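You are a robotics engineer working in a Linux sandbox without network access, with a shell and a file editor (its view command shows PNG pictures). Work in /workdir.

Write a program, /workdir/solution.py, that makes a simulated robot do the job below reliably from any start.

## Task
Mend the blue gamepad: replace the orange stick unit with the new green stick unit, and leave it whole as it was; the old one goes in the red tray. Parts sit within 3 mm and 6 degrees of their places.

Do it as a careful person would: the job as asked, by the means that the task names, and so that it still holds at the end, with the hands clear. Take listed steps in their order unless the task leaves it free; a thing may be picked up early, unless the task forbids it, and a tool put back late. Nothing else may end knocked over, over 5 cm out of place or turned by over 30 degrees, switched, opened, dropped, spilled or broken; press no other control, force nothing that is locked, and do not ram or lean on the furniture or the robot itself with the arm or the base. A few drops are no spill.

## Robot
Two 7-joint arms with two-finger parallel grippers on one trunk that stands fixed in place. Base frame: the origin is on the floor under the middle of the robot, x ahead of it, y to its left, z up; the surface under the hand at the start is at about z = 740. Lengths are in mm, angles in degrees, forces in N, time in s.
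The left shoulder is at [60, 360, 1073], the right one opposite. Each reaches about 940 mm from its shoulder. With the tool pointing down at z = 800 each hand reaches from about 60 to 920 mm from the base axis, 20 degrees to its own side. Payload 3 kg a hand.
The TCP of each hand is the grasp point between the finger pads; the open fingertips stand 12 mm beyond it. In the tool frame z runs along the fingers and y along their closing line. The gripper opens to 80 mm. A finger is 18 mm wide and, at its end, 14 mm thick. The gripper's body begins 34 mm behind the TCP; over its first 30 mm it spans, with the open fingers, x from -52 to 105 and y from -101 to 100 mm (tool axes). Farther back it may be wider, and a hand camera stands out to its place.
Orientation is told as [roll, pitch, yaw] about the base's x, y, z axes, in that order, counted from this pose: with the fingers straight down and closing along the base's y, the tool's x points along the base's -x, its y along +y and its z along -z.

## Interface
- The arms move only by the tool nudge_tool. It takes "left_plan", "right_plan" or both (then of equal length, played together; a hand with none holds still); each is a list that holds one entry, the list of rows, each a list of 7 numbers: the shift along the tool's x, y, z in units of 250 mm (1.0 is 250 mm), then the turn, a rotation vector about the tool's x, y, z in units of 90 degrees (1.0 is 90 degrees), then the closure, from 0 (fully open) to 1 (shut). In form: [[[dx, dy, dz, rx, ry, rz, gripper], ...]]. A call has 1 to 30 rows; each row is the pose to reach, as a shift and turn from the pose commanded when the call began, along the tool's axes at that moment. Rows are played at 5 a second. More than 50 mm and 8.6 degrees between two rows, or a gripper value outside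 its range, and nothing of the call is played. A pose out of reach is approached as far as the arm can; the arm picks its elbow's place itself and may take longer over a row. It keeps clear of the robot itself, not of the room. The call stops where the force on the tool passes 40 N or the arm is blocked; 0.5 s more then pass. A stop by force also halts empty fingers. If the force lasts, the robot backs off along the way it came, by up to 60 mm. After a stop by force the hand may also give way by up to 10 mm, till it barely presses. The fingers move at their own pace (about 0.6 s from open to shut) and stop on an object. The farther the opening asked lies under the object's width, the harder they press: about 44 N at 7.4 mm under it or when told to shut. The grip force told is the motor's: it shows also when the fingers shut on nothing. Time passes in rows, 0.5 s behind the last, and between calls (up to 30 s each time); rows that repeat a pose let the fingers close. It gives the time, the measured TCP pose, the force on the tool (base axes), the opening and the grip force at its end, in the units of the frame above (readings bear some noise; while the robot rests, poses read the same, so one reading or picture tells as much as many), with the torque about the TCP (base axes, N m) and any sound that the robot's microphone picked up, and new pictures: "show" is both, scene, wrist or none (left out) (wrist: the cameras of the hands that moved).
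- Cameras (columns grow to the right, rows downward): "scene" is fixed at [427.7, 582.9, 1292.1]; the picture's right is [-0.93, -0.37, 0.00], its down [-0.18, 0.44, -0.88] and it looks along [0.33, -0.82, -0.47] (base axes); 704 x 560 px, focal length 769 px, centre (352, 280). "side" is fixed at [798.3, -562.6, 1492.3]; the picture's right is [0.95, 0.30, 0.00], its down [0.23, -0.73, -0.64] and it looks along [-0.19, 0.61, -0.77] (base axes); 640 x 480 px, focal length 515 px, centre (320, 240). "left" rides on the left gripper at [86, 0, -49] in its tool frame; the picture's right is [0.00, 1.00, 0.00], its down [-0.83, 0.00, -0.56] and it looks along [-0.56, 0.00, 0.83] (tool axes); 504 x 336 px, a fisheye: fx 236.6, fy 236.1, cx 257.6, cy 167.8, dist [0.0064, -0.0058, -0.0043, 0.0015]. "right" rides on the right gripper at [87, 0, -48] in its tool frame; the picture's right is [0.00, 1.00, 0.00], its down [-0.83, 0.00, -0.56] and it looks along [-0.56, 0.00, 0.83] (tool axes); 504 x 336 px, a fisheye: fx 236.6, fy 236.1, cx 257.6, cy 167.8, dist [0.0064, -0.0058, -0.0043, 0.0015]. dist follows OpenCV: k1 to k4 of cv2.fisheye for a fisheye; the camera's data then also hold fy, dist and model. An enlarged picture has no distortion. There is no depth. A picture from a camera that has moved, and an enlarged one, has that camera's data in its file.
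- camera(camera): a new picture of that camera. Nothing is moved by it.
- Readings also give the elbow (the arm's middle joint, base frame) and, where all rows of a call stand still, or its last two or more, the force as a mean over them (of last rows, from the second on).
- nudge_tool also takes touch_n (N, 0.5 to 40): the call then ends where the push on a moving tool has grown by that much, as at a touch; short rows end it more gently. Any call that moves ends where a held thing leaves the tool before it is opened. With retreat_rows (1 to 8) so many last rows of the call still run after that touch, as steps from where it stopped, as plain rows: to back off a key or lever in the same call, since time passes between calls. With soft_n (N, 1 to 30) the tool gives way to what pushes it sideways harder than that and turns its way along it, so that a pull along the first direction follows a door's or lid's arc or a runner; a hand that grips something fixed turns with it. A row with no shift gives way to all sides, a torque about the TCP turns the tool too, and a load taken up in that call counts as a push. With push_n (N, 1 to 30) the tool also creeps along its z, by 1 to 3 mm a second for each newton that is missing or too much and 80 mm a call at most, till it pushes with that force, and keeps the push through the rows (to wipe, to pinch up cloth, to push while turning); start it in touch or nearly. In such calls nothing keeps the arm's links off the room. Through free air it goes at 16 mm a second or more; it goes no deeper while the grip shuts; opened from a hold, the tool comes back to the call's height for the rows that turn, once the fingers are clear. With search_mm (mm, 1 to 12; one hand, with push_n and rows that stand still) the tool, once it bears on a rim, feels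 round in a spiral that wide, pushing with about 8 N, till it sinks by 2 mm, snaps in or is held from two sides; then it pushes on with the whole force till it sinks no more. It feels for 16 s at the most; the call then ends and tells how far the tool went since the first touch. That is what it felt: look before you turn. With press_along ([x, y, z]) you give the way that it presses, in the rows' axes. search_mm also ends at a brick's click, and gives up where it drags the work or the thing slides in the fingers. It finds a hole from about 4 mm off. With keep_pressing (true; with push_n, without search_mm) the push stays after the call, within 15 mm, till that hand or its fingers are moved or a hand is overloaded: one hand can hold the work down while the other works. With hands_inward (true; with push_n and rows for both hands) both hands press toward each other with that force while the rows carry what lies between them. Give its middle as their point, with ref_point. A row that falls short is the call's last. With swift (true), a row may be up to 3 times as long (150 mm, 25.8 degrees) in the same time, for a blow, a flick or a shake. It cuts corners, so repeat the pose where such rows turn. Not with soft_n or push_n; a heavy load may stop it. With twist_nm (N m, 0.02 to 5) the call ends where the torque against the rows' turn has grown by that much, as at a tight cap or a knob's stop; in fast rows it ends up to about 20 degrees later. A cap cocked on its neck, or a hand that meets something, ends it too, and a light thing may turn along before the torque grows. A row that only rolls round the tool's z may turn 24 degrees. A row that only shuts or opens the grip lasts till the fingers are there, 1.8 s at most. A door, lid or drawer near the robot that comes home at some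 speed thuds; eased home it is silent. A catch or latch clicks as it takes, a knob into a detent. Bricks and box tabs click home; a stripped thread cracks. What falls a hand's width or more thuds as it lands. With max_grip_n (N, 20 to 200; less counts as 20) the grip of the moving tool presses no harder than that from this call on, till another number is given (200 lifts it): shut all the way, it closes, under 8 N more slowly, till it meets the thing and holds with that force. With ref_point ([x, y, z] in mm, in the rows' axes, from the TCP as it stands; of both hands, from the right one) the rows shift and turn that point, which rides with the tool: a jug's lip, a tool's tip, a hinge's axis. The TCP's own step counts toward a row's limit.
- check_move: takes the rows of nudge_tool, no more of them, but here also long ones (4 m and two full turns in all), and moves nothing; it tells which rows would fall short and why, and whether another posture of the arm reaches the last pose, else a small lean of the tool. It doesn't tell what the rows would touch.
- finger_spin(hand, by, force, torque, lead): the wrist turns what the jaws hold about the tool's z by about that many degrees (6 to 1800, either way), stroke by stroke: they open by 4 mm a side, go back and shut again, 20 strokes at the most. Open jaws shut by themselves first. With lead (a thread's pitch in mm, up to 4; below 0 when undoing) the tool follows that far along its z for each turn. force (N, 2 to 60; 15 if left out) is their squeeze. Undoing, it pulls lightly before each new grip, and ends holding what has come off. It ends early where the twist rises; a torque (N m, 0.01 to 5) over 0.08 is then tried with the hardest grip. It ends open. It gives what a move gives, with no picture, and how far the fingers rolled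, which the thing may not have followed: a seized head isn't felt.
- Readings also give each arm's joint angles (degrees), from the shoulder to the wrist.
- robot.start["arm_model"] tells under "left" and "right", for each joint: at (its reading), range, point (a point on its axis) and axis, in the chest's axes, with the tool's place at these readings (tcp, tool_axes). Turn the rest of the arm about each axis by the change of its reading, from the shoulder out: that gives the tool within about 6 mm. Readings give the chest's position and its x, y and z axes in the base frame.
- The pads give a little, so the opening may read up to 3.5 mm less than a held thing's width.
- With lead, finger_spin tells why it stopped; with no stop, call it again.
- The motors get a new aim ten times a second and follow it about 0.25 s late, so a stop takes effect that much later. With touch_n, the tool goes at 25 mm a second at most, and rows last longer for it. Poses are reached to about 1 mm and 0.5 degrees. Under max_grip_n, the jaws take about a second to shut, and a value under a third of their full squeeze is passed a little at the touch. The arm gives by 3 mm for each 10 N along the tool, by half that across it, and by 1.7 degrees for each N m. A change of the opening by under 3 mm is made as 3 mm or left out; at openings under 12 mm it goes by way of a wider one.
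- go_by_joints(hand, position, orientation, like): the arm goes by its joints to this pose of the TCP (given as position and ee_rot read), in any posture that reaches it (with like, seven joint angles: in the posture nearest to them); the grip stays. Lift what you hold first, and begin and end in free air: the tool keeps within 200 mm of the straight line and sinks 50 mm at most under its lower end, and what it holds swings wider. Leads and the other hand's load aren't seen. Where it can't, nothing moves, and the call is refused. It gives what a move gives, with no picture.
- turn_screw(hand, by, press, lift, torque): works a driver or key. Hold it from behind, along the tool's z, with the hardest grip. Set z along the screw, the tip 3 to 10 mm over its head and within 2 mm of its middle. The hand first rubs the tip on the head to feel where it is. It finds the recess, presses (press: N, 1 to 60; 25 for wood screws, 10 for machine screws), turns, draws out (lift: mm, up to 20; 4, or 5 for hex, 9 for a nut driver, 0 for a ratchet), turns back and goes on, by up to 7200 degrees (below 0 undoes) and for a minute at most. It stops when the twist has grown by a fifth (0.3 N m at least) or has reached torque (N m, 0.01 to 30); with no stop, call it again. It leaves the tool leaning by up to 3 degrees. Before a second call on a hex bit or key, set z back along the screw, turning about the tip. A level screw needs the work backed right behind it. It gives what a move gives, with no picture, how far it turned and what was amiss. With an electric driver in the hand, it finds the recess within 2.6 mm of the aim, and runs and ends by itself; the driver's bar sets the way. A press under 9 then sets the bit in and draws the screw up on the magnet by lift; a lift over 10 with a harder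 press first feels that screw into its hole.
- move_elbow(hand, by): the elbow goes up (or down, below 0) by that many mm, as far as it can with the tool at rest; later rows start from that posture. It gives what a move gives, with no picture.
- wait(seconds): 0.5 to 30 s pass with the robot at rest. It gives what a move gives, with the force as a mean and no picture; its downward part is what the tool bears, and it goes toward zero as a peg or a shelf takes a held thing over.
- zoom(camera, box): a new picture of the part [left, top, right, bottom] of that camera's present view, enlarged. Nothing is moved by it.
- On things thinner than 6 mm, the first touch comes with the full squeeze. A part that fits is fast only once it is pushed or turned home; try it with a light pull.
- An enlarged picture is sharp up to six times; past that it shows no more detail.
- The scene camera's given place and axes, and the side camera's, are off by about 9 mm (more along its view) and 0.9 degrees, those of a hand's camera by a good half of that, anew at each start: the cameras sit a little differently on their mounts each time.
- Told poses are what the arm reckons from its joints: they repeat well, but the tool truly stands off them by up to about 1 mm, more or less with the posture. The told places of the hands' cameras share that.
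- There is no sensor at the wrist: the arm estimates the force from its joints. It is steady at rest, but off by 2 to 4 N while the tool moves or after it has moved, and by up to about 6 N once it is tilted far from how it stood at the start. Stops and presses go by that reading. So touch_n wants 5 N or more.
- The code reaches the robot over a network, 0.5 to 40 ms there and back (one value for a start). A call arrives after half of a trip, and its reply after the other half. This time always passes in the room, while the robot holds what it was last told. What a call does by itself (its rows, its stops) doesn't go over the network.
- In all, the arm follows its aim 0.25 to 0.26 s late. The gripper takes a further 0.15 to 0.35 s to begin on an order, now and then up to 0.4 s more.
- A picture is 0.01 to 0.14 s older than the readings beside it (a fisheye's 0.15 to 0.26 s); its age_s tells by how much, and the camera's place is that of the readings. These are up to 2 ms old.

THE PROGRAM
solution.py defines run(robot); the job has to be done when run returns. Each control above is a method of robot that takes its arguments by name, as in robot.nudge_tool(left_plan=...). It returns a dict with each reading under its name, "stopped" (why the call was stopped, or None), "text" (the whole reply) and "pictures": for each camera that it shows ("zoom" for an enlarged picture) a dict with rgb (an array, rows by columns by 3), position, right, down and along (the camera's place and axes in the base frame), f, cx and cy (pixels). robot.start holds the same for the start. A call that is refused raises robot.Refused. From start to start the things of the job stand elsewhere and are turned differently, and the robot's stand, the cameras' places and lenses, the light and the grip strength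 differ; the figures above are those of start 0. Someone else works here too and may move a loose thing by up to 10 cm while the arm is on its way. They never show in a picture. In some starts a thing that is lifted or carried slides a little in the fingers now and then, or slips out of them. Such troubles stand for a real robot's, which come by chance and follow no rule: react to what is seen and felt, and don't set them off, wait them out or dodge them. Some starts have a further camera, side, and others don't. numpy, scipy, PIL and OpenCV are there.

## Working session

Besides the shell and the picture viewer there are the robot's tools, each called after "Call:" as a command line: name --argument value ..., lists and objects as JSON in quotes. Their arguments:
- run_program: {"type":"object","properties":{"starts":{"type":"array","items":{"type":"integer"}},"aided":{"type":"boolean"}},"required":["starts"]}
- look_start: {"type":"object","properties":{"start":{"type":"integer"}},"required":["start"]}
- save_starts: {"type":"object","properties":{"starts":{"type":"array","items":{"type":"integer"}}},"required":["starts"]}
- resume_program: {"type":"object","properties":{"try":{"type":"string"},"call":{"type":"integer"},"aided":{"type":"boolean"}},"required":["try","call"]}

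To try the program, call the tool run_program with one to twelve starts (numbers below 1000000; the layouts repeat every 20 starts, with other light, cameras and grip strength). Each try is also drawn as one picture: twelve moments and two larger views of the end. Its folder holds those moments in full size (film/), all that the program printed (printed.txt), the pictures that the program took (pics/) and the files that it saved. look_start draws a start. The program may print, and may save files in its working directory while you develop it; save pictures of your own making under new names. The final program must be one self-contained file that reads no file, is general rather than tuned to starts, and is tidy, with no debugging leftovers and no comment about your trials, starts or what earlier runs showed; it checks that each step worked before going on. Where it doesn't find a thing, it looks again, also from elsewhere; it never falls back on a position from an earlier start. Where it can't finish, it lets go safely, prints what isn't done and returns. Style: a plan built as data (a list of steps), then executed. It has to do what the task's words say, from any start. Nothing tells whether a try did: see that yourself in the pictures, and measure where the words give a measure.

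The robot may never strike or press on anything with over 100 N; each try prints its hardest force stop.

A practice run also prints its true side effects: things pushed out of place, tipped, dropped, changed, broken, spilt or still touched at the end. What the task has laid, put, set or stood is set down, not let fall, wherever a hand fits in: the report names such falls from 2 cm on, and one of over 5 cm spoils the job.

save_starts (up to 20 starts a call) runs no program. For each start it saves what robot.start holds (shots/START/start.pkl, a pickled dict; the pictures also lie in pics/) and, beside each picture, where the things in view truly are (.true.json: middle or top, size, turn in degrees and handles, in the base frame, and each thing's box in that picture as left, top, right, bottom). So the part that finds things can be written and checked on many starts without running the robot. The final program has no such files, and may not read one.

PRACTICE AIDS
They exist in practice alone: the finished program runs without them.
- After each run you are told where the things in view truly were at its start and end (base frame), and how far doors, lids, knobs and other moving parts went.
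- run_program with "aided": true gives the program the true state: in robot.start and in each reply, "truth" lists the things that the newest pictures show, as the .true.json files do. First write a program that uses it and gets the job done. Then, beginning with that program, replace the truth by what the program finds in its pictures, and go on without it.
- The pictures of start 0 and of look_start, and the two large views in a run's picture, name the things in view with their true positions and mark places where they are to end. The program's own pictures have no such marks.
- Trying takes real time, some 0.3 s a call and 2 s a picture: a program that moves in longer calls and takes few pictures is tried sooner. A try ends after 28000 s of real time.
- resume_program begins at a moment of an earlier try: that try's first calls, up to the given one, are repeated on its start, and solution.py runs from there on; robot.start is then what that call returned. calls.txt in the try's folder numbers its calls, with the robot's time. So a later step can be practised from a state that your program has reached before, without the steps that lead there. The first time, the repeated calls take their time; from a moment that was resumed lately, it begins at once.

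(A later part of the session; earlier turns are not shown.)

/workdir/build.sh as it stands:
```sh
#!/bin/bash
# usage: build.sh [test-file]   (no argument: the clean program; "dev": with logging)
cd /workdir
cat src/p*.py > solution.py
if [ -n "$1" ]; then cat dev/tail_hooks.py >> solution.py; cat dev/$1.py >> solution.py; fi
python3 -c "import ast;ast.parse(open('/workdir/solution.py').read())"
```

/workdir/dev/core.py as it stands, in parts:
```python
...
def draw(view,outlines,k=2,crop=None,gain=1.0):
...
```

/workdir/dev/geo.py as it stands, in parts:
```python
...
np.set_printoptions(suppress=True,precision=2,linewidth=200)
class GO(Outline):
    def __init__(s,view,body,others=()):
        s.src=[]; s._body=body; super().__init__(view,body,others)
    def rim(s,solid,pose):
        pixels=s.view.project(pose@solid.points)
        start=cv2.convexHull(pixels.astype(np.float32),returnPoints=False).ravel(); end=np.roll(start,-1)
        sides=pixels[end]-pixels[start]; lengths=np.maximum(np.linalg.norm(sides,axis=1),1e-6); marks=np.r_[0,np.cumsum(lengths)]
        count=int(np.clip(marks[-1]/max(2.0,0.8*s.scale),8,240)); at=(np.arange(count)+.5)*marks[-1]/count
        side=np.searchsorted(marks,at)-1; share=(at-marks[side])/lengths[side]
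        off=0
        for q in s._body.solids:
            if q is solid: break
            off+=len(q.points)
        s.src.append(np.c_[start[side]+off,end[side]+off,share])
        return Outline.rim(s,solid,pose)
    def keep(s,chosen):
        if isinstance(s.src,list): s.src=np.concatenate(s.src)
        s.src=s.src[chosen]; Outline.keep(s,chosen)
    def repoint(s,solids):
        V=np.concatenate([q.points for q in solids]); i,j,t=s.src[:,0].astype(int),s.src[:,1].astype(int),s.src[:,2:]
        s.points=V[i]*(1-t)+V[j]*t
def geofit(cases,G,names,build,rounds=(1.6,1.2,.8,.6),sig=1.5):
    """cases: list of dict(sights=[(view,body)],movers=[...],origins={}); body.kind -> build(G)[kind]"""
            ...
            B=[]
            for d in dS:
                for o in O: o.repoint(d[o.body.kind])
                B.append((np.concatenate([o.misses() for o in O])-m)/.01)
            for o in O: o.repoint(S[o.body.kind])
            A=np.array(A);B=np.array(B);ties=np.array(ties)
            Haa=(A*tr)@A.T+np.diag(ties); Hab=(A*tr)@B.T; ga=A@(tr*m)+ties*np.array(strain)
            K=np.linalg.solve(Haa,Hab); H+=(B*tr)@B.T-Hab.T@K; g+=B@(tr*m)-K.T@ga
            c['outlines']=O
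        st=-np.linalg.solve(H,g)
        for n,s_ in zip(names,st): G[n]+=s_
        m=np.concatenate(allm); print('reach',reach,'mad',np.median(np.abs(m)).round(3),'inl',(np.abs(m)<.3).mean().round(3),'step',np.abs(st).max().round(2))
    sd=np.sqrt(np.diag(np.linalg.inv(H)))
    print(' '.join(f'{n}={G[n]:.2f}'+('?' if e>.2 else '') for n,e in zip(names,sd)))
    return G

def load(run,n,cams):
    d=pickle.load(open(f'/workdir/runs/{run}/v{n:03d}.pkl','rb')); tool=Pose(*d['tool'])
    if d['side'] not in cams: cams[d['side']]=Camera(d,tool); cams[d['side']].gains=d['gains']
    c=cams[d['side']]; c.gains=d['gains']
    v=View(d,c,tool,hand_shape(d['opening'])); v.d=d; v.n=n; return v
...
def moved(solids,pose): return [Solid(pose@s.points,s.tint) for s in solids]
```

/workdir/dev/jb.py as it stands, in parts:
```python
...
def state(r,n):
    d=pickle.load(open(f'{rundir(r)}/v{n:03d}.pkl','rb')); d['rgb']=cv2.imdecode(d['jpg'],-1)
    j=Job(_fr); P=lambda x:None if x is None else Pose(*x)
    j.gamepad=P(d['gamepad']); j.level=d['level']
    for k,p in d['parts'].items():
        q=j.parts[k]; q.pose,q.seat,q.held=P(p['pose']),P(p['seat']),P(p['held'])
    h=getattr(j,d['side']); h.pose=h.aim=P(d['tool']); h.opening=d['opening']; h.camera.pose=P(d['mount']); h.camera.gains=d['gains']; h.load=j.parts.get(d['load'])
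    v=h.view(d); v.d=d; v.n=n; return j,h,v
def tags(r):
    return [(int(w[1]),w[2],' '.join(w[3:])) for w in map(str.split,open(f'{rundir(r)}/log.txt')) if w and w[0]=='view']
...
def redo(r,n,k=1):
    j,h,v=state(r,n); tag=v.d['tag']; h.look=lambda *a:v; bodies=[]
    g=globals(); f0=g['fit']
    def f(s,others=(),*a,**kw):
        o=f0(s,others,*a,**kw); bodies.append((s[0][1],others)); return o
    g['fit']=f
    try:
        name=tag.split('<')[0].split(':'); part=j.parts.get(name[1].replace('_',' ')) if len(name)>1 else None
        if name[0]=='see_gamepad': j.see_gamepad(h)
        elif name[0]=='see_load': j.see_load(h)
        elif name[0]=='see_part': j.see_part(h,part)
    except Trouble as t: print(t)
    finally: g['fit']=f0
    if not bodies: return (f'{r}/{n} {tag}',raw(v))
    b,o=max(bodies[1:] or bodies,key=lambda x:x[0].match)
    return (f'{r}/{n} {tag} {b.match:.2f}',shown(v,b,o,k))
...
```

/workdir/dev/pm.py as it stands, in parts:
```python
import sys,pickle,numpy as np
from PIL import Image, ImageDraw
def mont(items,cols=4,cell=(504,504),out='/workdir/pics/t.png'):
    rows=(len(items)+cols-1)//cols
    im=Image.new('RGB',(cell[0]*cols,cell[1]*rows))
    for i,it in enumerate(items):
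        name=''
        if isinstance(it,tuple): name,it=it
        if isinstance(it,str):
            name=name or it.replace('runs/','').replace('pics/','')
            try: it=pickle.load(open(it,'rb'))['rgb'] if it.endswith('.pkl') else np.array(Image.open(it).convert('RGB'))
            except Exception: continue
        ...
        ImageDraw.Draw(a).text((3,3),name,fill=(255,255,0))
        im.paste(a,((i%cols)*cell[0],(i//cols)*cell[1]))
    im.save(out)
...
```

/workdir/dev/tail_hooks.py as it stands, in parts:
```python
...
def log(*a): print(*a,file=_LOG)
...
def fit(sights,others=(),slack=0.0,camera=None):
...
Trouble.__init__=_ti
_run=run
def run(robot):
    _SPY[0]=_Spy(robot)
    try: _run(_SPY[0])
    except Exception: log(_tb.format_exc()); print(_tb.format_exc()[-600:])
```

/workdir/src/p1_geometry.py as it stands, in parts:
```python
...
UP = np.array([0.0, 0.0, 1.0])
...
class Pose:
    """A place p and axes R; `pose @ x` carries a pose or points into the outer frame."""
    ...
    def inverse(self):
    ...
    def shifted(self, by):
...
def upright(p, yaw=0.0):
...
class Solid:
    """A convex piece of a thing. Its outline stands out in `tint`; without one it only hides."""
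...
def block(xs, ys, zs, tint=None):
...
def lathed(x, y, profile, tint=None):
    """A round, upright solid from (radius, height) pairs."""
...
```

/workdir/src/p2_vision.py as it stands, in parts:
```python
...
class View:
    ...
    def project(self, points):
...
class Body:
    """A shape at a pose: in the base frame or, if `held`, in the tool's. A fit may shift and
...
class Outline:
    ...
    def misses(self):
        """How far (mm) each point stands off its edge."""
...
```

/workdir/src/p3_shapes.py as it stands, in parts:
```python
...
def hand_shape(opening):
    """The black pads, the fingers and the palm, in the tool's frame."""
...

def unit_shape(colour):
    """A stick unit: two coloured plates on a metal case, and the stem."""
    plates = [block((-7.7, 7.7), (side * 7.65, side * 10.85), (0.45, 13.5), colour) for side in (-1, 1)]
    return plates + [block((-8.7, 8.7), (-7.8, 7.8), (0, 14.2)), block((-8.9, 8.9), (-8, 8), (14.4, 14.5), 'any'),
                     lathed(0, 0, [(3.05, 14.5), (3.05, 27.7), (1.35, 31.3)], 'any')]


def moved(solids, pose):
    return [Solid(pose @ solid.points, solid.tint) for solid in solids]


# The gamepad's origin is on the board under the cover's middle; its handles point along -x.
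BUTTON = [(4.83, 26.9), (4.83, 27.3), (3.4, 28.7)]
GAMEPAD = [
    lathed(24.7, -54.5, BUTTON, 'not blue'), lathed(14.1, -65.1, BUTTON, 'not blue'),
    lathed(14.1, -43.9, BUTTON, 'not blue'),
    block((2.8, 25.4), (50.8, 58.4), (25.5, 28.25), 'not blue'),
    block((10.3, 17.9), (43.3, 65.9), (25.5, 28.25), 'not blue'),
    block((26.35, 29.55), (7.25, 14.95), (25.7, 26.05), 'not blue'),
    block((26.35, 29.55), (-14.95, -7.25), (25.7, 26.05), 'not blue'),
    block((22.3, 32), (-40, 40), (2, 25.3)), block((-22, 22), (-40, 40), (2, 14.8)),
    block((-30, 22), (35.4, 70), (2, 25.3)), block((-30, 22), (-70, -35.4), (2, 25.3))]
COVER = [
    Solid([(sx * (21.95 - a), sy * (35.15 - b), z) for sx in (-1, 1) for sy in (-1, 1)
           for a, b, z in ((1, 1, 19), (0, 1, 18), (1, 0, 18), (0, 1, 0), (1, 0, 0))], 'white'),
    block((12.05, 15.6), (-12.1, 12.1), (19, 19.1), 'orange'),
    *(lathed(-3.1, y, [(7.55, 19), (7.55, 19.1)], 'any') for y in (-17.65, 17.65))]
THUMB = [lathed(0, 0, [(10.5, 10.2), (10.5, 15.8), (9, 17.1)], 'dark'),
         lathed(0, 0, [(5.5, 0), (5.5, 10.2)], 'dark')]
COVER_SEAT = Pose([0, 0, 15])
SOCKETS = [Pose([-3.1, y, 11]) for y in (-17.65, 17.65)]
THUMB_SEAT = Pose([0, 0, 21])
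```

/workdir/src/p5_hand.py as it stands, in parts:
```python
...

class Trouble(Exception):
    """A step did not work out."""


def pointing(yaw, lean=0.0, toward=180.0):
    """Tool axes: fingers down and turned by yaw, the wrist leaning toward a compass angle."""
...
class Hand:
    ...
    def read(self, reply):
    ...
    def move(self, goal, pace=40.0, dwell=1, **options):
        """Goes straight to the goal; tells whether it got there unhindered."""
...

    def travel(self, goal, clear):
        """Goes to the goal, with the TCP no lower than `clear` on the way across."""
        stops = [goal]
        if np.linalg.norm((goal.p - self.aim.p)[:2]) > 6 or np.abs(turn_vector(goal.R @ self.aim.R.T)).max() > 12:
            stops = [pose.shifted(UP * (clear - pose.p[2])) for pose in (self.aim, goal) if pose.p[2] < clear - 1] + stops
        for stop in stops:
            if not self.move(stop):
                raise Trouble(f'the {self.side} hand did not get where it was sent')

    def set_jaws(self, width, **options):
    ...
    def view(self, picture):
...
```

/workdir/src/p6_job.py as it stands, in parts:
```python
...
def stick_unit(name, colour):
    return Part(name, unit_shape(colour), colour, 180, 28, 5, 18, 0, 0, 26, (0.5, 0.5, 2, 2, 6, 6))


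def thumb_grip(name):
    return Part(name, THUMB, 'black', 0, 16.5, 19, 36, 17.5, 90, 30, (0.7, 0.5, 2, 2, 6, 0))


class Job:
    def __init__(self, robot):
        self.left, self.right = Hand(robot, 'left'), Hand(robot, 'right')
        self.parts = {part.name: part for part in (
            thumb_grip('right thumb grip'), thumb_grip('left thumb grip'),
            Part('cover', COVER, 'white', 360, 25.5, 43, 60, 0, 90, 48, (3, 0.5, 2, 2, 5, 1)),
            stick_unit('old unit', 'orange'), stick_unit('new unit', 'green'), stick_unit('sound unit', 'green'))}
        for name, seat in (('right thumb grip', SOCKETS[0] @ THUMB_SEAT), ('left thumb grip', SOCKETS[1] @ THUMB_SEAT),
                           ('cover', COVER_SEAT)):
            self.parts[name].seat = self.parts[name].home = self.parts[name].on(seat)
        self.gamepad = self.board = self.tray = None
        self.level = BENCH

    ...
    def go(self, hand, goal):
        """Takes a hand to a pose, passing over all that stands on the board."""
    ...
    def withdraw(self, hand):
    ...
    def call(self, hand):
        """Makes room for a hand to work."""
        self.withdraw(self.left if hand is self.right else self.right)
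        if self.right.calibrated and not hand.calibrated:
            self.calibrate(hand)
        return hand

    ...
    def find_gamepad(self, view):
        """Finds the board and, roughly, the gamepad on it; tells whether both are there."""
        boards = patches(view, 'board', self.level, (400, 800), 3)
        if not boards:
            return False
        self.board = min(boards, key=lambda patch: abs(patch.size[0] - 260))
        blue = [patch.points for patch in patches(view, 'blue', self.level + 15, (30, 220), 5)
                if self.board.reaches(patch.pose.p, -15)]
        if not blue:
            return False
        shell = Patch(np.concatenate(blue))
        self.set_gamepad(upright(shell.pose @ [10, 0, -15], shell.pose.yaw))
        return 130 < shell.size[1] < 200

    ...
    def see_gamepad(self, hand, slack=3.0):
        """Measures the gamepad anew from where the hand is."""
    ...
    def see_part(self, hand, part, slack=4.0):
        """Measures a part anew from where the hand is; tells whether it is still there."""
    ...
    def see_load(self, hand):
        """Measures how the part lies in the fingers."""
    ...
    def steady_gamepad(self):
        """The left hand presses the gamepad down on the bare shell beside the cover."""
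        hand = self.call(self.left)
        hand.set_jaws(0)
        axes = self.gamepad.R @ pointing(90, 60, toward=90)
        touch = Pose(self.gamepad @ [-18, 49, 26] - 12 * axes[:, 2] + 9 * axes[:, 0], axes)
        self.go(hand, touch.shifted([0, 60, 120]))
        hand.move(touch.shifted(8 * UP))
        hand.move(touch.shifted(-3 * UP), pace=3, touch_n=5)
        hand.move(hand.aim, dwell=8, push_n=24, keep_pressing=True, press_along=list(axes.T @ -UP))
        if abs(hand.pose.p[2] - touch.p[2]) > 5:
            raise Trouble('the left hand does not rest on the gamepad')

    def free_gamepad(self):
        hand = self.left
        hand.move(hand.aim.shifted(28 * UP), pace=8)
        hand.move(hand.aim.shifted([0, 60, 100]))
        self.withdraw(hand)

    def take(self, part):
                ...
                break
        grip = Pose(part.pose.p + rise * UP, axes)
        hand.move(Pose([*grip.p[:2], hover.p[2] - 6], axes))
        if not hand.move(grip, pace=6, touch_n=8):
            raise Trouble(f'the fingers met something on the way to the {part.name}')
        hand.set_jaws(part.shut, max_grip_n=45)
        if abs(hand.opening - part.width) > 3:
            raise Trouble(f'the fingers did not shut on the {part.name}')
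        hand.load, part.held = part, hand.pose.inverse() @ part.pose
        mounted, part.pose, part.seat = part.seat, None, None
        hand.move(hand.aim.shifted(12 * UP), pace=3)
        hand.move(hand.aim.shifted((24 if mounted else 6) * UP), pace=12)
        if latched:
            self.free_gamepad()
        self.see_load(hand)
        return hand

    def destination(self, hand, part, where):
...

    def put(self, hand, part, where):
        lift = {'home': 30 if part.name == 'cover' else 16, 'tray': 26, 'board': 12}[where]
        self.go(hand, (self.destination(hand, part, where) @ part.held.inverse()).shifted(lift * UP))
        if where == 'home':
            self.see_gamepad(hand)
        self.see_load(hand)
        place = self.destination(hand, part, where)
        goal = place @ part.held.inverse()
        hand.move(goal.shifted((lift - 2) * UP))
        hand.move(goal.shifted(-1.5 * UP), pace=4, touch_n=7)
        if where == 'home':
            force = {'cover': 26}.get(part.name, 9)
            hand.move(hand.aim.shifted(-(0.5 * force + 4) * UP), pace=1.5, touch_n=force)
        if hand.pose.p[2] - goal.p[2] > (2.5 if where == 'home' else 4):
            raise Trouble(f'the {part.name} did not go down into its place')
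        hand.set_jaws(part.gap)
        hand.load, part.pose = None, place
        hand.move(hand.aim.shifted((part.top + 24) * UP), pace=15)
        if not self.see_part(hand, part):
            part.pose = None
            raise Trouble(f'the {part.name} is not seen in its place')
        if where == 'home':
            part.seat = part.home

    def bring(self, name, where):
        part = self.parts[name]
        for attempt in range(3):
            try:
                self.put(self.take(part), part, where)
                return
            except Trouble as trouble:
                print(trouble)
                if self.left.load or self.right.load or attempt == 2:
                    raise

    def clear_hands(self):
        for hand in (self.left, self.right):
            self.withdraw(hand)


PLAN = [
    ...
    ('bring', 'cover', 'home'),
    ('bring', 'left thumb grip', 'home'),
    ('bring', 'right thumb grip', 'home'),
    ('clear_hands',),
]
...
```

View /workdir/pics/t.png

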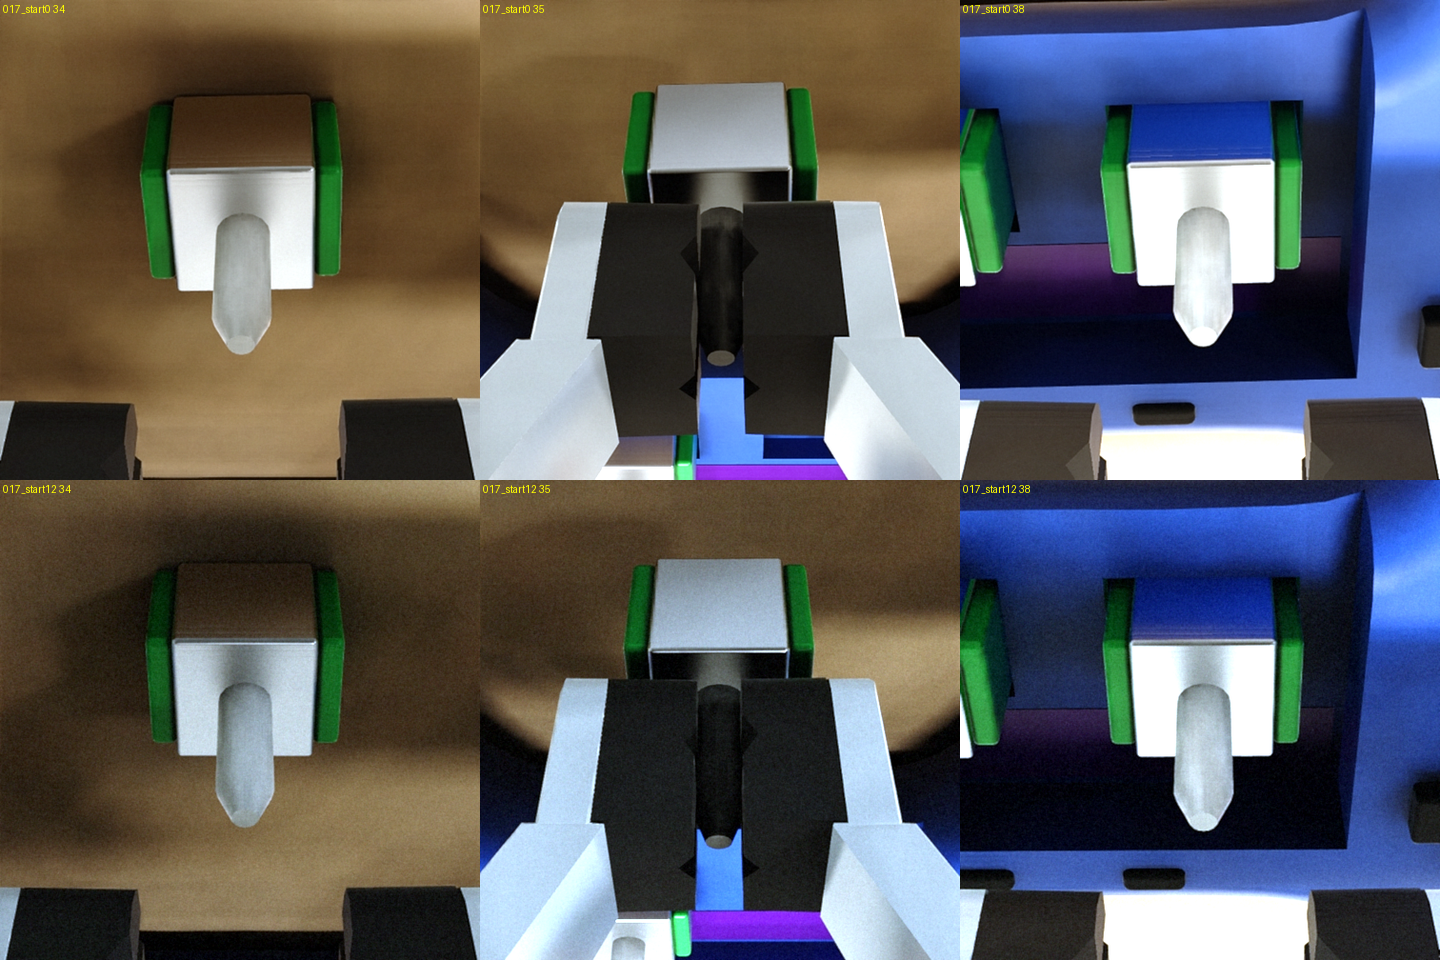

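```bash
cd /workdir && cat > dev/g7.py <<'EOF'
from jb import *
_g=open('/workdir/dev/geo.py').read(); exec(_g[_g.index('class GO'):_g.index('def load(')])
G=dict(pw=7.7,p0=7.65,p1=10.85,pz0=.45,pz1=13.5,bx=8.9,by=8,bz=14.5,sr=3.05,sz=27.7,tr=1.35,tz=31.3,
  b1x=24.7,b2x=14.1,b1y=54.5,b2y=65.1,b3y=43.9,br=4.83,bz0=26.9,bz1=27.3,br2=3.4,bz2=28.7,dx=14.1,dy=54.6,dw=3.8,dl=11.3,dz0=25.5,dz1=28.25,
  sx=27.95,sy=11.1,sw=1.6,sl=3.85,sz1=26.05,cx=21.95,cy=35.15,cz=19,cc=1,cz0=0,st0=12.05,st1=15.6,stl=12.1,hx=-3.1,hy=17.65,hr=7.55,
  hr1=10.5,hz0=10.2,hz1=15.8,hr2=9,hz2=17.1,nr=5.5,cs=15,ux=-3.1,uy=17.65,uz=11,ts=21,top=25.3)
try: G.update(json.load(open('/workdir/dev/G7.json')))
except Exception: pass
def build(G):
    g=type('g',(),G)
    U=lambda c:[block((-g.pw,g.pw),(s*g.p0,s*g.p1),(g.pz0,g.pz1),c) for s in(-1,1)]+[block((-g.bx+.2,g.bx-.2),(-g.by+.2,g.by-.2),(0,g.bz-.3)),block((-g.bx,g.bx),(-g.by,g.by),(g.bz-.1,g.bz),'any'),lathed(0,0,[(g.sr,g.bz),(g.sr,g.sz),(g.tr,g.tz)],'any')]
    B=[(g.br,g.bz0),(g.br,g.bz0+.4),(g.br2,g.bz2)]
    P=[lathed(g.b1x,-g.b1y,B,'not blue'),lathed(g.b2x,-g.b2y,B,'not blue'),lathed(g.b2x,-g.b3y,B,'not blue'),
       block((g.dx-g.dl,g.dx+g.dl),(g.dy-g.dw,g.dy+g.dw),(g.dz0,g.dz1),'not blue'),block((g.dx-g.dw,g.dx+g.dw),(g.dy-g.dl,g.dy+g.dl),(g.dz0,g.dz1),'not blue')]
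    P+=[block((g.sx-g.sw,g.sx+g.sw),(s*g.sy-g.sl,s*g.sy+g.sl),(g.sz1-.35,g.sz1),'not blue') for s in(-1,1)]+GAMEPAD[7:]
    C=[Solid([(sx*(g.cx-a),sy*(g.cy-b),z) for sx in(-1,1) for sy in(-1,1) for a,b,z in((g.cc,g.cc,g.cz),(0,g.cc,g.cz-g.cc),(g.cc,0,g.cz-g.cc),(0,g.cc,g.cz0),(g.cc,0,g.cz0))],'white'),
       block((g.st0,g.st1),(-g.stl,g.stl),(g.cz,g.cz+.1),'orange')]+[lathed(g.hx,y,[(g.hr,g.cz),(g.hr,g.cz+.1)],'any') for y in(-g.hy,g.hy)]
    T=[lathed(0,0,[(g.hr1,g.hz0),(g.hr1,g.hz1),(g.hr2,g.hz2)],'dark'),lathed(0,0,[(g.nr,0),(g.nr,g.hz0)],'dark')]
    S=[Pose([g.ux,y,g.uz]) for y in(-g.uy,g.uy)]; ts=Pose([0,0,g.ts]); cov=moved(C,Pose([0,0,g.cs]))
    return dict(whole=P+cov+moved(T,S[0]@ts)+moved(T,S[1]@ts),half=P+cov+moved(U('green'),S[0])+moved(T,S[1]@ts),bare=P+cov+moved(U('green'),S[0])+moved(U('orange'),S[1]),
        open=P+moved(U('green'),S[0]),cover=C,thumb=T,green=U('green'),orange=U('orange'))
cases=[]; S=build(G); ims=[]
for r in sys.argv[1:]:
    cams={}; sights=[]; movers=[]; org={}; others=[]; step=0
    T=tags(r); last={side:max(n for n,s,t in T if s==side) for side in {s for _,s,_ in T}}
    for side,n in last.items(): cams[side]=state(r,n)[1].camera; cams[side].leeway=np.array([1,1,1,.4,.4,.4]); movers.append(cams[side]); org[cams[side]]=cams[side].pose
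    k={}
    for n,side,tag in T:
        j,h,v=state(r,n); v.camera=cams[side]; name=tag.split('<')[0].split(':'); part=j.parts.get(name[1].replace('_',' ')) if len(name)>1 else None
        seat=lambda x:j.parts[x].seat is not None
        b=None
        if name[0]=='calibrate':
            k[side]=k.get(side,0)+1
            if k[side] in(2,3): v.hand=b=hand_shape(80 if k[side]==2 else 0); b.kind=f'hand{k[side]}'; S[b.kind]=b.solids
            elif k[side]>3: b=Body(S['whole'],state(r,7)[0].gamepad,(2,2,1,0,0,1)); b.kind='whole'
        elif name[0]=='see_gamepad':
            kind=None
            if not seat('cover'): kind='open'
            elif j.parts['old unit'].pose is None and not seat('new unit'): kind=['bare','half','whole'][seat('left thumb grip')+seat('right thumb grip')]
            if kind and seat('new unit') and not seat('cover'): kind='open'
            if kind:
                b=Body(S[kind],j.gamepad,(2,2,1,0,0,1)); b.kind=kind
                extra=[]
                if h.load: extra+=moved(h.load.solids,h.load.held)
                for q in ('old unit','new unit'):
                    if seat(q) and kind=='open': extra+=moved(j.parts[q].solids,v.tool.inverse()@j.parts[q].pose)
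                v.hand=Body(v.hand.solids+[Solid(s.points) for s in extra],Pose(),held=True)
        elif name[0]=='see_part' and not (part.pose.p[2]-part.height>j.level+7):
            kind={'black':'thumb','white':'cover'}.get(part.colour,part.colour); p=part.pose@Pose([0,0,-part.height])
            flat=abs(p.p[2]-j.level)<1.5
            if p.tilt<2: b=Body(S[kind],upright([*p.p[:2],j.level if flat else p.p[2]],p.yaw),(2,2,.05 if flat else 1,0,0,3*(kind!='thumb'))); b.kind=kind
        elif name[0]=='see_load' and part.colour!='black':
            kind={'white':'cover'}.get(part.colour,part.colour); p=v.tool@part.held@Pose([0,0,-part.height])
            b=Body(S[kind],p,(2,2,1,.3,.3,3)); b.kind=kind
        if b is None: continue
        if b.leeway.any():
            org[b]=b.pose; fit([(v,b)],slack=3); fit([(v,b)])
            if b.match<.55: print('skip',r,n,tag,b.match); continue
            org[b]=Pose([*b.pose.p[:2],org[b].p[2]],upright(b.pose.p,b.pose.yaw).R if b.kind not in('hand2','hand3') else b.pose.R); b.pose=org[b]; movers.append(b)
        sights.append((v,b))
    cases.append(dict(sights=sights,movers=movers,origins=org,r=r))
H={k:v for k,v in S.items() if k.startswith('hand')}
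G=geofit(cases,G,[n for n in G if n not in('top','cx','cy','p1','cz0')],lambda G:{**build(G),**H},rounds=(1.2,.8,.6,.6),sig=.7)
json.dump(G,open('/workdir/dev/G7.json','w'))
for c in cases:
    print(c['r'],' '.join(f"{o.body.kind}{o.view.n}:{np.mean((np.abs(o.misses())<.3)&(o.weights>.1)):.2f}"+(f"z{o.body.pose.p[2]-746:.1f}" if o.body.kind in('whole','half','bare','open') else '') for o in c['outlines']))
c=cases[-1]; mont([(f'{o.body.kind}{o.view.n}',draw(o.view,[o],2,20)) for o in c['outlines'] if o.body.kind in('whole','half','bare','open')][:9],3,(520,520))
EOF
cd dev && time python3 g7.py 014_start0 017_start12
```

```text
reach 1.2 mad 0.119 inl 0.842 step 0.41
reach 0.8 mad 0.082 inl 0.901 step 0.19
reach 0.6 mad 0.072 inl 0.909 step 0.11
reach 0.6 mad 0.068 inl 0.912 step 0.1
pw=7.78 p0=7.66 pz0=0.15 pz1=13.27 bx=8.90 by=7.99 bz=14.18 sr=3.08 sz=27.45 tr=1.35 tz=30.94 b1x=24.73 b2x=14.17 b1y=54.48 b2y=65.06 b3y=43.92 br=4.86 bz0=26.44 bz1=27.30? br2=3.72 bz2=28.23? dx=14.05 dy=54.40 dw=3.85 dl=11.37 dz0=25.32 dz1=28.17 sx=27.94 sy=11.11 sw=1.67 sl=3.92 sz1=25.78 cz=18.38 cc=0.62 st0=12.30 st1=15.61 stl=12.04 hx=-3.02 hy=17.76 hr=7.46 hr1=10.52 hz0=9.99 hz1=15.61 hr2=8.96? hz2=17.01? nr=5.99 cs=15.07 ux=-2.98 uy=17.68 uz=10.32? ts=21.44
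014_start0 hand23:0.71 hand34:0.71 whole5:0.94z-0.7 whole6:0.93z0.1 hand29:0.95 hand310:0.98 whole11:0.90z-0.1 green13:0.98 green14:0.91 green15:0.93 green16:0.99 whole17:0.93z0.4 thumb20:1.00 half21:0.95z0.3 thumb24:0.98 bare25:0.83z0.4 cover26:0.93 cover27:0.90 cover28:1.00 open29:0.74z0.1 open30:0.69z0.1 orange31:0.70 orange32:0.88 orange33:0.76 green34:0.99 green35:0.92 open36:0.69z0.4 green37:1.00 cover39:0.99 cover40:0.96 open41:0.94z0.3 cover42:0.97 thumb44:0.99 thumb45:0.99 thumb46:0.99
017_start12 hand23:0.54 hand34:0.50 whole5:0.92z-1.5 whole6:0.96z-0.9 green9:0.96 green10:0.94 green11:0.94 green12:0.99 whole13:0.92z-0.2 thumb16:0.97 half17:0.94z-0.5 thumb20:1.00 hand222:0.29 hand323:0.18 whole24:0.11z-1.0 bare25:0.77z-0.3 cover26:0.84 cover27:0.87 cover28:0.99 open29:0.68z-0.9 open30:0.64z-0.8 orange31:0.83 orange32:0.85 orange33:0.78 green34:0.97 green35:0.95 open36:0.58z-0.7 green37:0.85 cover39:0.99 cover40:0.95 open41:0.90z-1.1 cover42:0.86 thumb44:1.00 thumb49:0.99
real	0m35.620s
user	0m36.802s
sys	0m1.077s
```

View /workdir/pics/t.png

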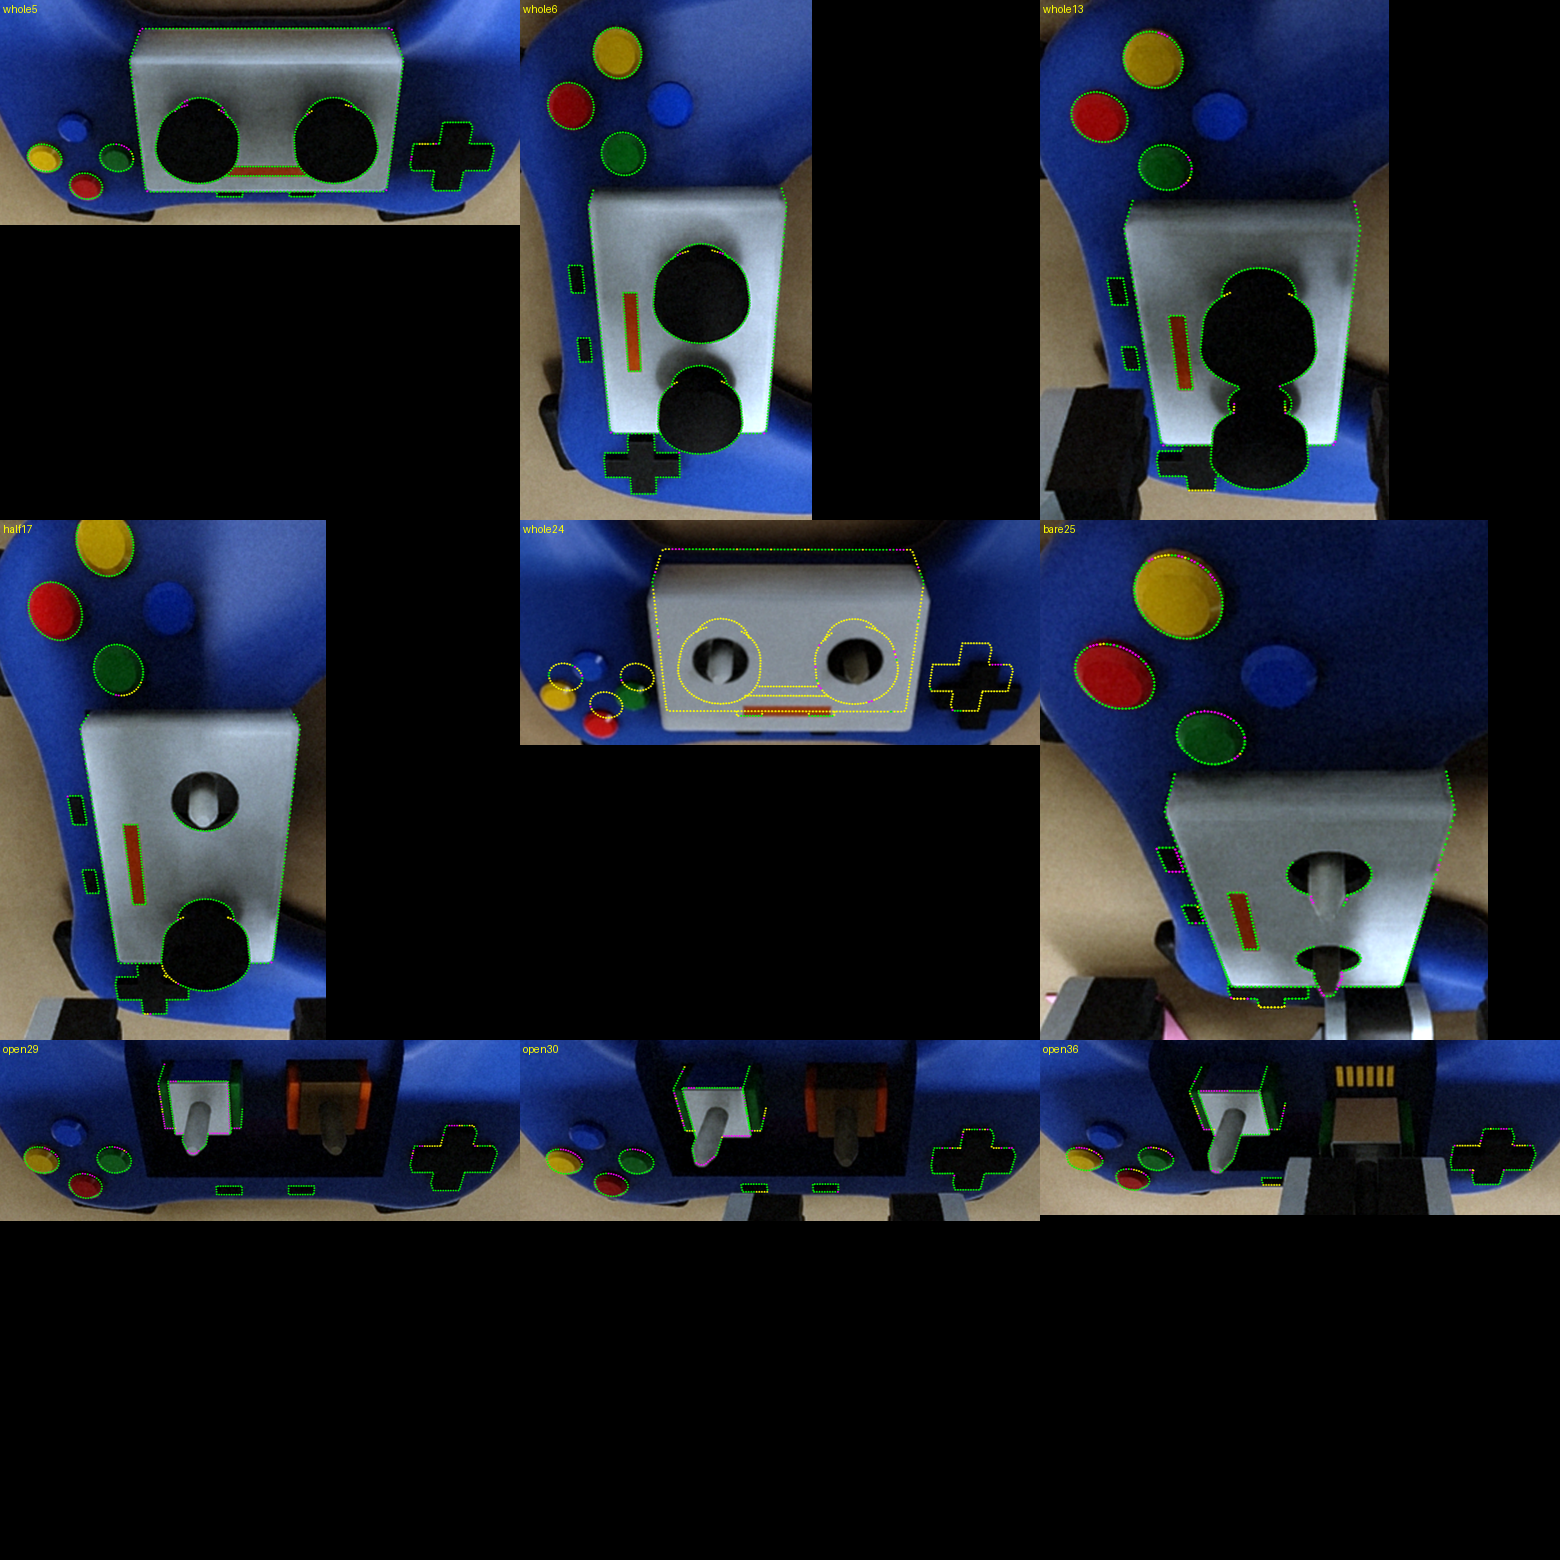

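```bash
cd /workdir/dev && cat >> g7.py <<'EOF'
ims=[]
for c in cases:
    for o in c['outlines']:
        if o.body.kind=='open' and o.view.n in (29,36,41):
            im=draw(o.view,[o],5,None,1.6); p=o.view.project(o.body.pose@[-3,-17.6,26])*5; r=int(o.scale*5*22)
            ims.append((str(o.view.n),im[max(int(p[1])-r,0):int(p[1])+r,max(int(p[0])-r,0):int(p[0])+r]))
mont(ims,3,(500,500))
EOF
python3 g7.py 014_start0 017_start12 | head -5
```

```text
skip 017_start12 24 calibrate<call 0.16160220994475138
reach 1.2 mad 0.078 inl 0.889 step 0.14
reach 0.8 mad 0.072 inl 0.908 step 0.11
reach 0.6 mad 0.067 inl 0.915 step 0.08
reach 0.6 mad 0.064 inl 0.913 step 0.08
```

View /workdir/pics/t.png

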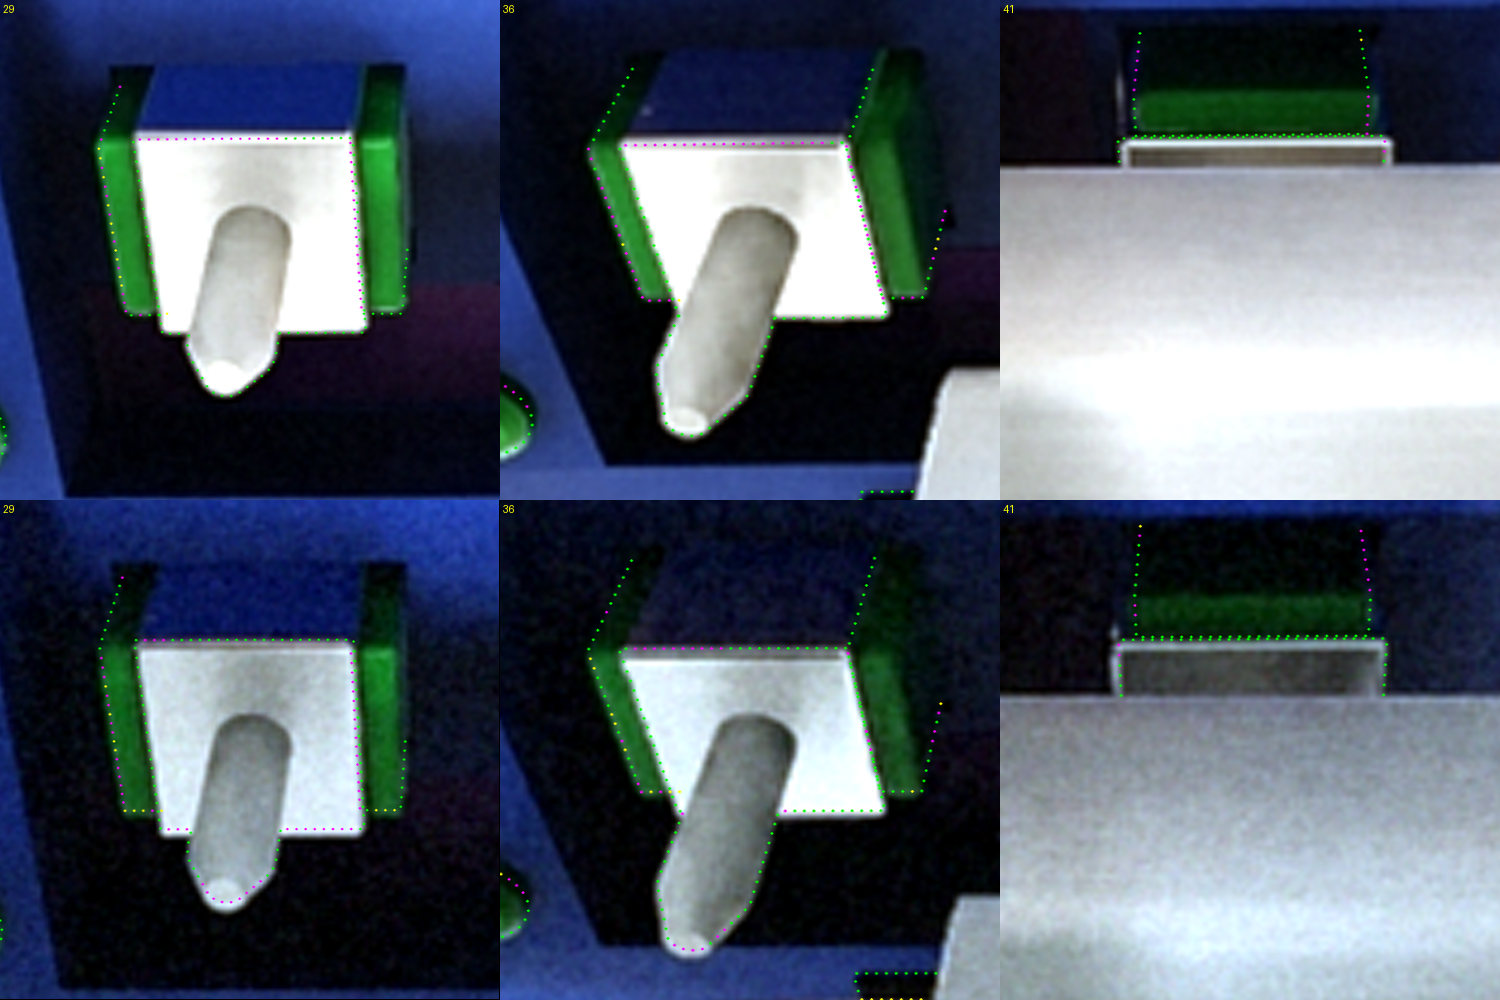

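```bash
cd /workdir && python3 -c "
import json; print({k:round(v,2) for k,v in json.load(open('dev/G7.json')).items()})" && python3 - <<'EOF'
s=open('/workdir/src/p3_shapes.py').read()
a=s.index('def unit_shape')
s=s[:a]+'''def unit_shape(colour):
    """A stick unit: two coloured plates on a metal case, and the stem."""
    plates = [block((-7.8, 7.8), (side * 7.65, side * 10.85), (0.15, 13.25), colour) for side in (-1, 1)]
    return plates + [block((-8.7, 8.7), (-7.8, 7.8), (0, 13.9)), block((-8.9, 8.9), (-8, 8), (14.1, 14.2), 'any'),
                     lathed(0, 0, [(3.08, 14.2), (3.08, 27.4), (1.35, 30.9)], 'any')]


def moved(solids, pose):
    return [Solid(pose @ solid.points, solid.tint) for solid in solids]


# The gamepad's origin is on the board under the cover's middle; its handles point along -x.
BUTTON = [(4.86, 26.4), (4.86, 26.8), (3.7, 28.2)]
GAMEPAD = [
    lathed(24.7, -54.5, BUTTON, 'not blue'), lathed(14.15, -65.05, BUTTON, 'not blue'),
    lathed(14.15, -43.9, BUTTON, 'not blue'),
    block((2.7, 25.4), (50.55, 58.25), (25.3, 28.15), 'not blue'),
    block((10.2, 17.9), (43.05, 65.75), (25.3, 28.15), 'not blue'),
    block((26.3, 29.6), (7.2, 15), (25.4, 25.8), 'not blue'),
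    block((26.3, 29.6), (-15, -7.2), (25.4, 25.8), 'not blue'),
    block((22.3, 32), (-40, 40), (2, 25.1)), block((-22, 22), (-40, 40), (2, 14.8)),
    block((-30, 22), (35.4, 70), (2, 25.1)), block((-30, 22), (-70, -35.4), (2, 25.1))]
COVER = [
    Solid([(sx * (21.95 - a), sy * (35.15 - b), z) for sx in (-1, 1) for sy in (-1, 1)
           for a, b, z in ((0.6, 0.6, 18.35), (0, 0.6, 17.75), (0.6, 0, 17.75), (0, 0.6, 0), (0.6, 0, 0))], 'white'),
    block((12.3, 15.6), (-12.05, 12.05), (18.35, 18.45), 'orange'),
    *(lathed(-3, y, [(7.45, 18.35), (7.45, 18.45)], 'any') for y in (-17.7, 17.7))]
THUMB = [lathed(0, 0, [(10.5, 10), (10.5, 15.6), (9, 17)], 'dark'), lathed(0, 0, [(6, 0), (6, 10)], 'dark')]
COVER_SEAT = Pose([0, 0, 15.05])
SOCKETS = [Pose([-3, y, 10.5]) for y in (-17.7, 17.7)]
THUMB_SEAT = Pose([0, 0, 21.3])


'''
open('/workdir/src/p3_shapes.py','w').write(s)

s=open('/workdir/src/p5_hand.py').read()
s=s.replace('''    def travel(self''','''    def push(self, force):
        """Presses straight down with a force and eases off again; tells whether anything clicked."""
        self.move(self.aim, dwell=10, push_n=force, press_along=list(self.pose.R.T @ -UP))
        clicked, reached = 'heard' in self.reply['text'], self.pose
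        self.move(self.aim.shifted(GIVE * max(self.force[2] - 2, 0) * UP), pace=4)
        self.aim = self.pose
        return clicked, reached

    def travel(self''')
s=s.replace('''class Trouble''','''GIVE = 0.45         # mm that the arm yields for each newton with which it presses down


class Trouble''')
open('/workdir/src/p5_hand.py','w').write(s)

s=open('/workdir/src/p6_job.py').read()
s=s.replace("0, 16.5, 19, 36, 17.5, 90, 30, (0.7, 0.5, 2, 2, 6, 0))","0, 16.5, 19, 36, 18.2, 90, 30, (1, 0.2, 1, 0, 3, 0))")
s=s.replace("(0.5, 0.5, 2, 2, 6, 6)","(1, 0.2, 1, 0, 3, 6)").replace("(3, 0.5, 2, 2, 5, 1)","(3, 0.2, 2, 0.3, 5, 0.5)")
s=s.replace("""        hand = self.call(self.left)
        hand.set_jaws(0)""","""        hand = self.left
        self.withdraw(self.right)
        hand.set_jaws(0)""")
s=s.replace("""        hand.load, part.held = part, hand.pose.inverse() @ part.pose
""","""        hand.load, part.held = part, hand.pose.inverse() @ part.pose
        part.held.p[1] = 0
""")
a=s.index("    def put(self"); b=s.index("    def bring(")
s=s[:a]+'''    def put(self, hand, part, where):
        lift = {'home': 36 if part.name == 'cover' else 16, 'tray': 26, 'board': 12}[where]
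        hover = (self.destination(hand, part, where) @ part.held.inverse()).shifted(lift * UP)
        if where == 'home':
            self.go(hand, hover.shifted(-(62 if part.name == 'cover' else 30) * hover.R[:, 0] + 30 * UP))
            self.see_gamepad(hand)
            hover = (self.destination(hand, part, where) @ part.held.inverse()).shifted(lift * UP)
        self.go(hand, hover)
        self.see_load(hand)
        place = self.destination(hand, part, where)
        goal = place @ part.held.inverse()
        hand.move(goal.shifted((lift - 3) * UP))
        hand.move(goal.shifted(-1.5 * UP), pace=4, touch_n=7)
        allowed = 4 if where != 'home' else {'white': 3, 'black': 6}.get(part.colour, 1.8)
        if where == 'home' and hand.pose.p[2] - goal.p[2] > allowed:
            hand.push(12)
        if hand.pose.p[2] - goal.p[2] > allowed:
            raise Trouble(f'the {part.name} did not go down into its place')
        hand.set_jaws(part.gap)
        hand.load, part.pose = None, place
        hand.move(hand.aim.shifted((part.top + 24) * UP), pace=15)
        if not self.see_part(hand, part):
            part.pose = None
            raise Trouble(f'the {part.name} is not seen in its place')
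        if where == 'home':
            part.seat = part.home

    def press_home(self, name, force):
        """Presses on top of a mounted part with the shut fingers."""
        hand, part = self.right, self.parts[name]
        top = Pose(part.pose @ [0, 0, part.top + 12], pointing(self.gamepad.yaw + 90))
        self.go(hand, top.shifted(14 * UP))
        hand.set_jaws(0)
        hand.move(top.shifted(-3 * UP), pace=3, touch_n=6)
        clicked, reached = hand.push(force)
        print(name, clicked, reached.p - top.p)
        hand.move(top.shifted(24 * UP), pace=15)
        hand.set_jaws(60)
        self.see_part(hand, part)

'''+s[b:]
s=s.replace("""    ('bring', 'left thumb grip', 'home'),
    ('bring', 'right thumb grip', 'home'),
""","""    ('press_home', 'cover', 26),
    ('bring', 'left thumb grip', 'home'),
    ('press_home', 'left thumb grip', 8),
    ('bring', 'right thumb grip', 'home'),
    ('press_home', 'right thumb grip', 8),
""")
open('/workdir/src/p6_job.py','w').write(s)
s=open('/workdir/dev/tail_hooks.py').read()
s=s.replace("_run=run\n","_run=run\n_print=print\ndef print(*a):\n    log('PRINT',*a)\n    if str(a[0]).startswith(('Not','The','Trace')): _print(*a)\n")
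s=s.replace("print(_tb.format_exc()[-600:])","_print(_tb.format_exc()[-600:])")
open('/workdir/dev/tail_hooks.py','w').write(s)
EOF
./build.sh none
```

```text
{'pw': 7.78, 'p0': 7.63, 'p1': 10.85, 'pz0': -0.05, 'pz1': 13.06, 'bx': 8.9, 'by': 7.98, 'bz': 14.01, 'sr': 3.08, 'sz': 27.26, 'tr': 1.35, 'tz': 30.75, 'b1x': 24.7, 'b2x': 14.15, 'b1y': 54.4, 'b2y': 64.97, 'b3y': 43.85, 'br': 4.86, 'bz0': 26.21, 'bz1': 27.3, 'br2': 3.75, 'bz2': 27.98, 'dx': 14.04, 'dy': 54.32, 'dw': 3.85, 'dl': 11.36, 'dz0': 25.09, 'dz1': 27.96, 'sx': 27.9, 'sy': 11.1, 'sw': 1.67, 'sl': 3.91, 'sz1': 25.57, 'cx': 21.95, 'cy': 35.15, 'cz': 18.24, 'cc': 0.71, 'cz0': 0, 'st0': 12.28, 'st1': 15.58, 'stl': 12.01, 'hx': -3.02, 'hy': 17.72, 'hr': 7.45, 'hr1': 10.51, 'hz0': 9.87, 'hz1': 15.47, 'hr2': 8.94, 'hz2': 16.87, 'nr': 6.03, 'cs': 14.99, 'ux': -2.97, 'uy': 17.65, 'uz': 10.21, 'ts': 21.46, 'top': 25.3}
```

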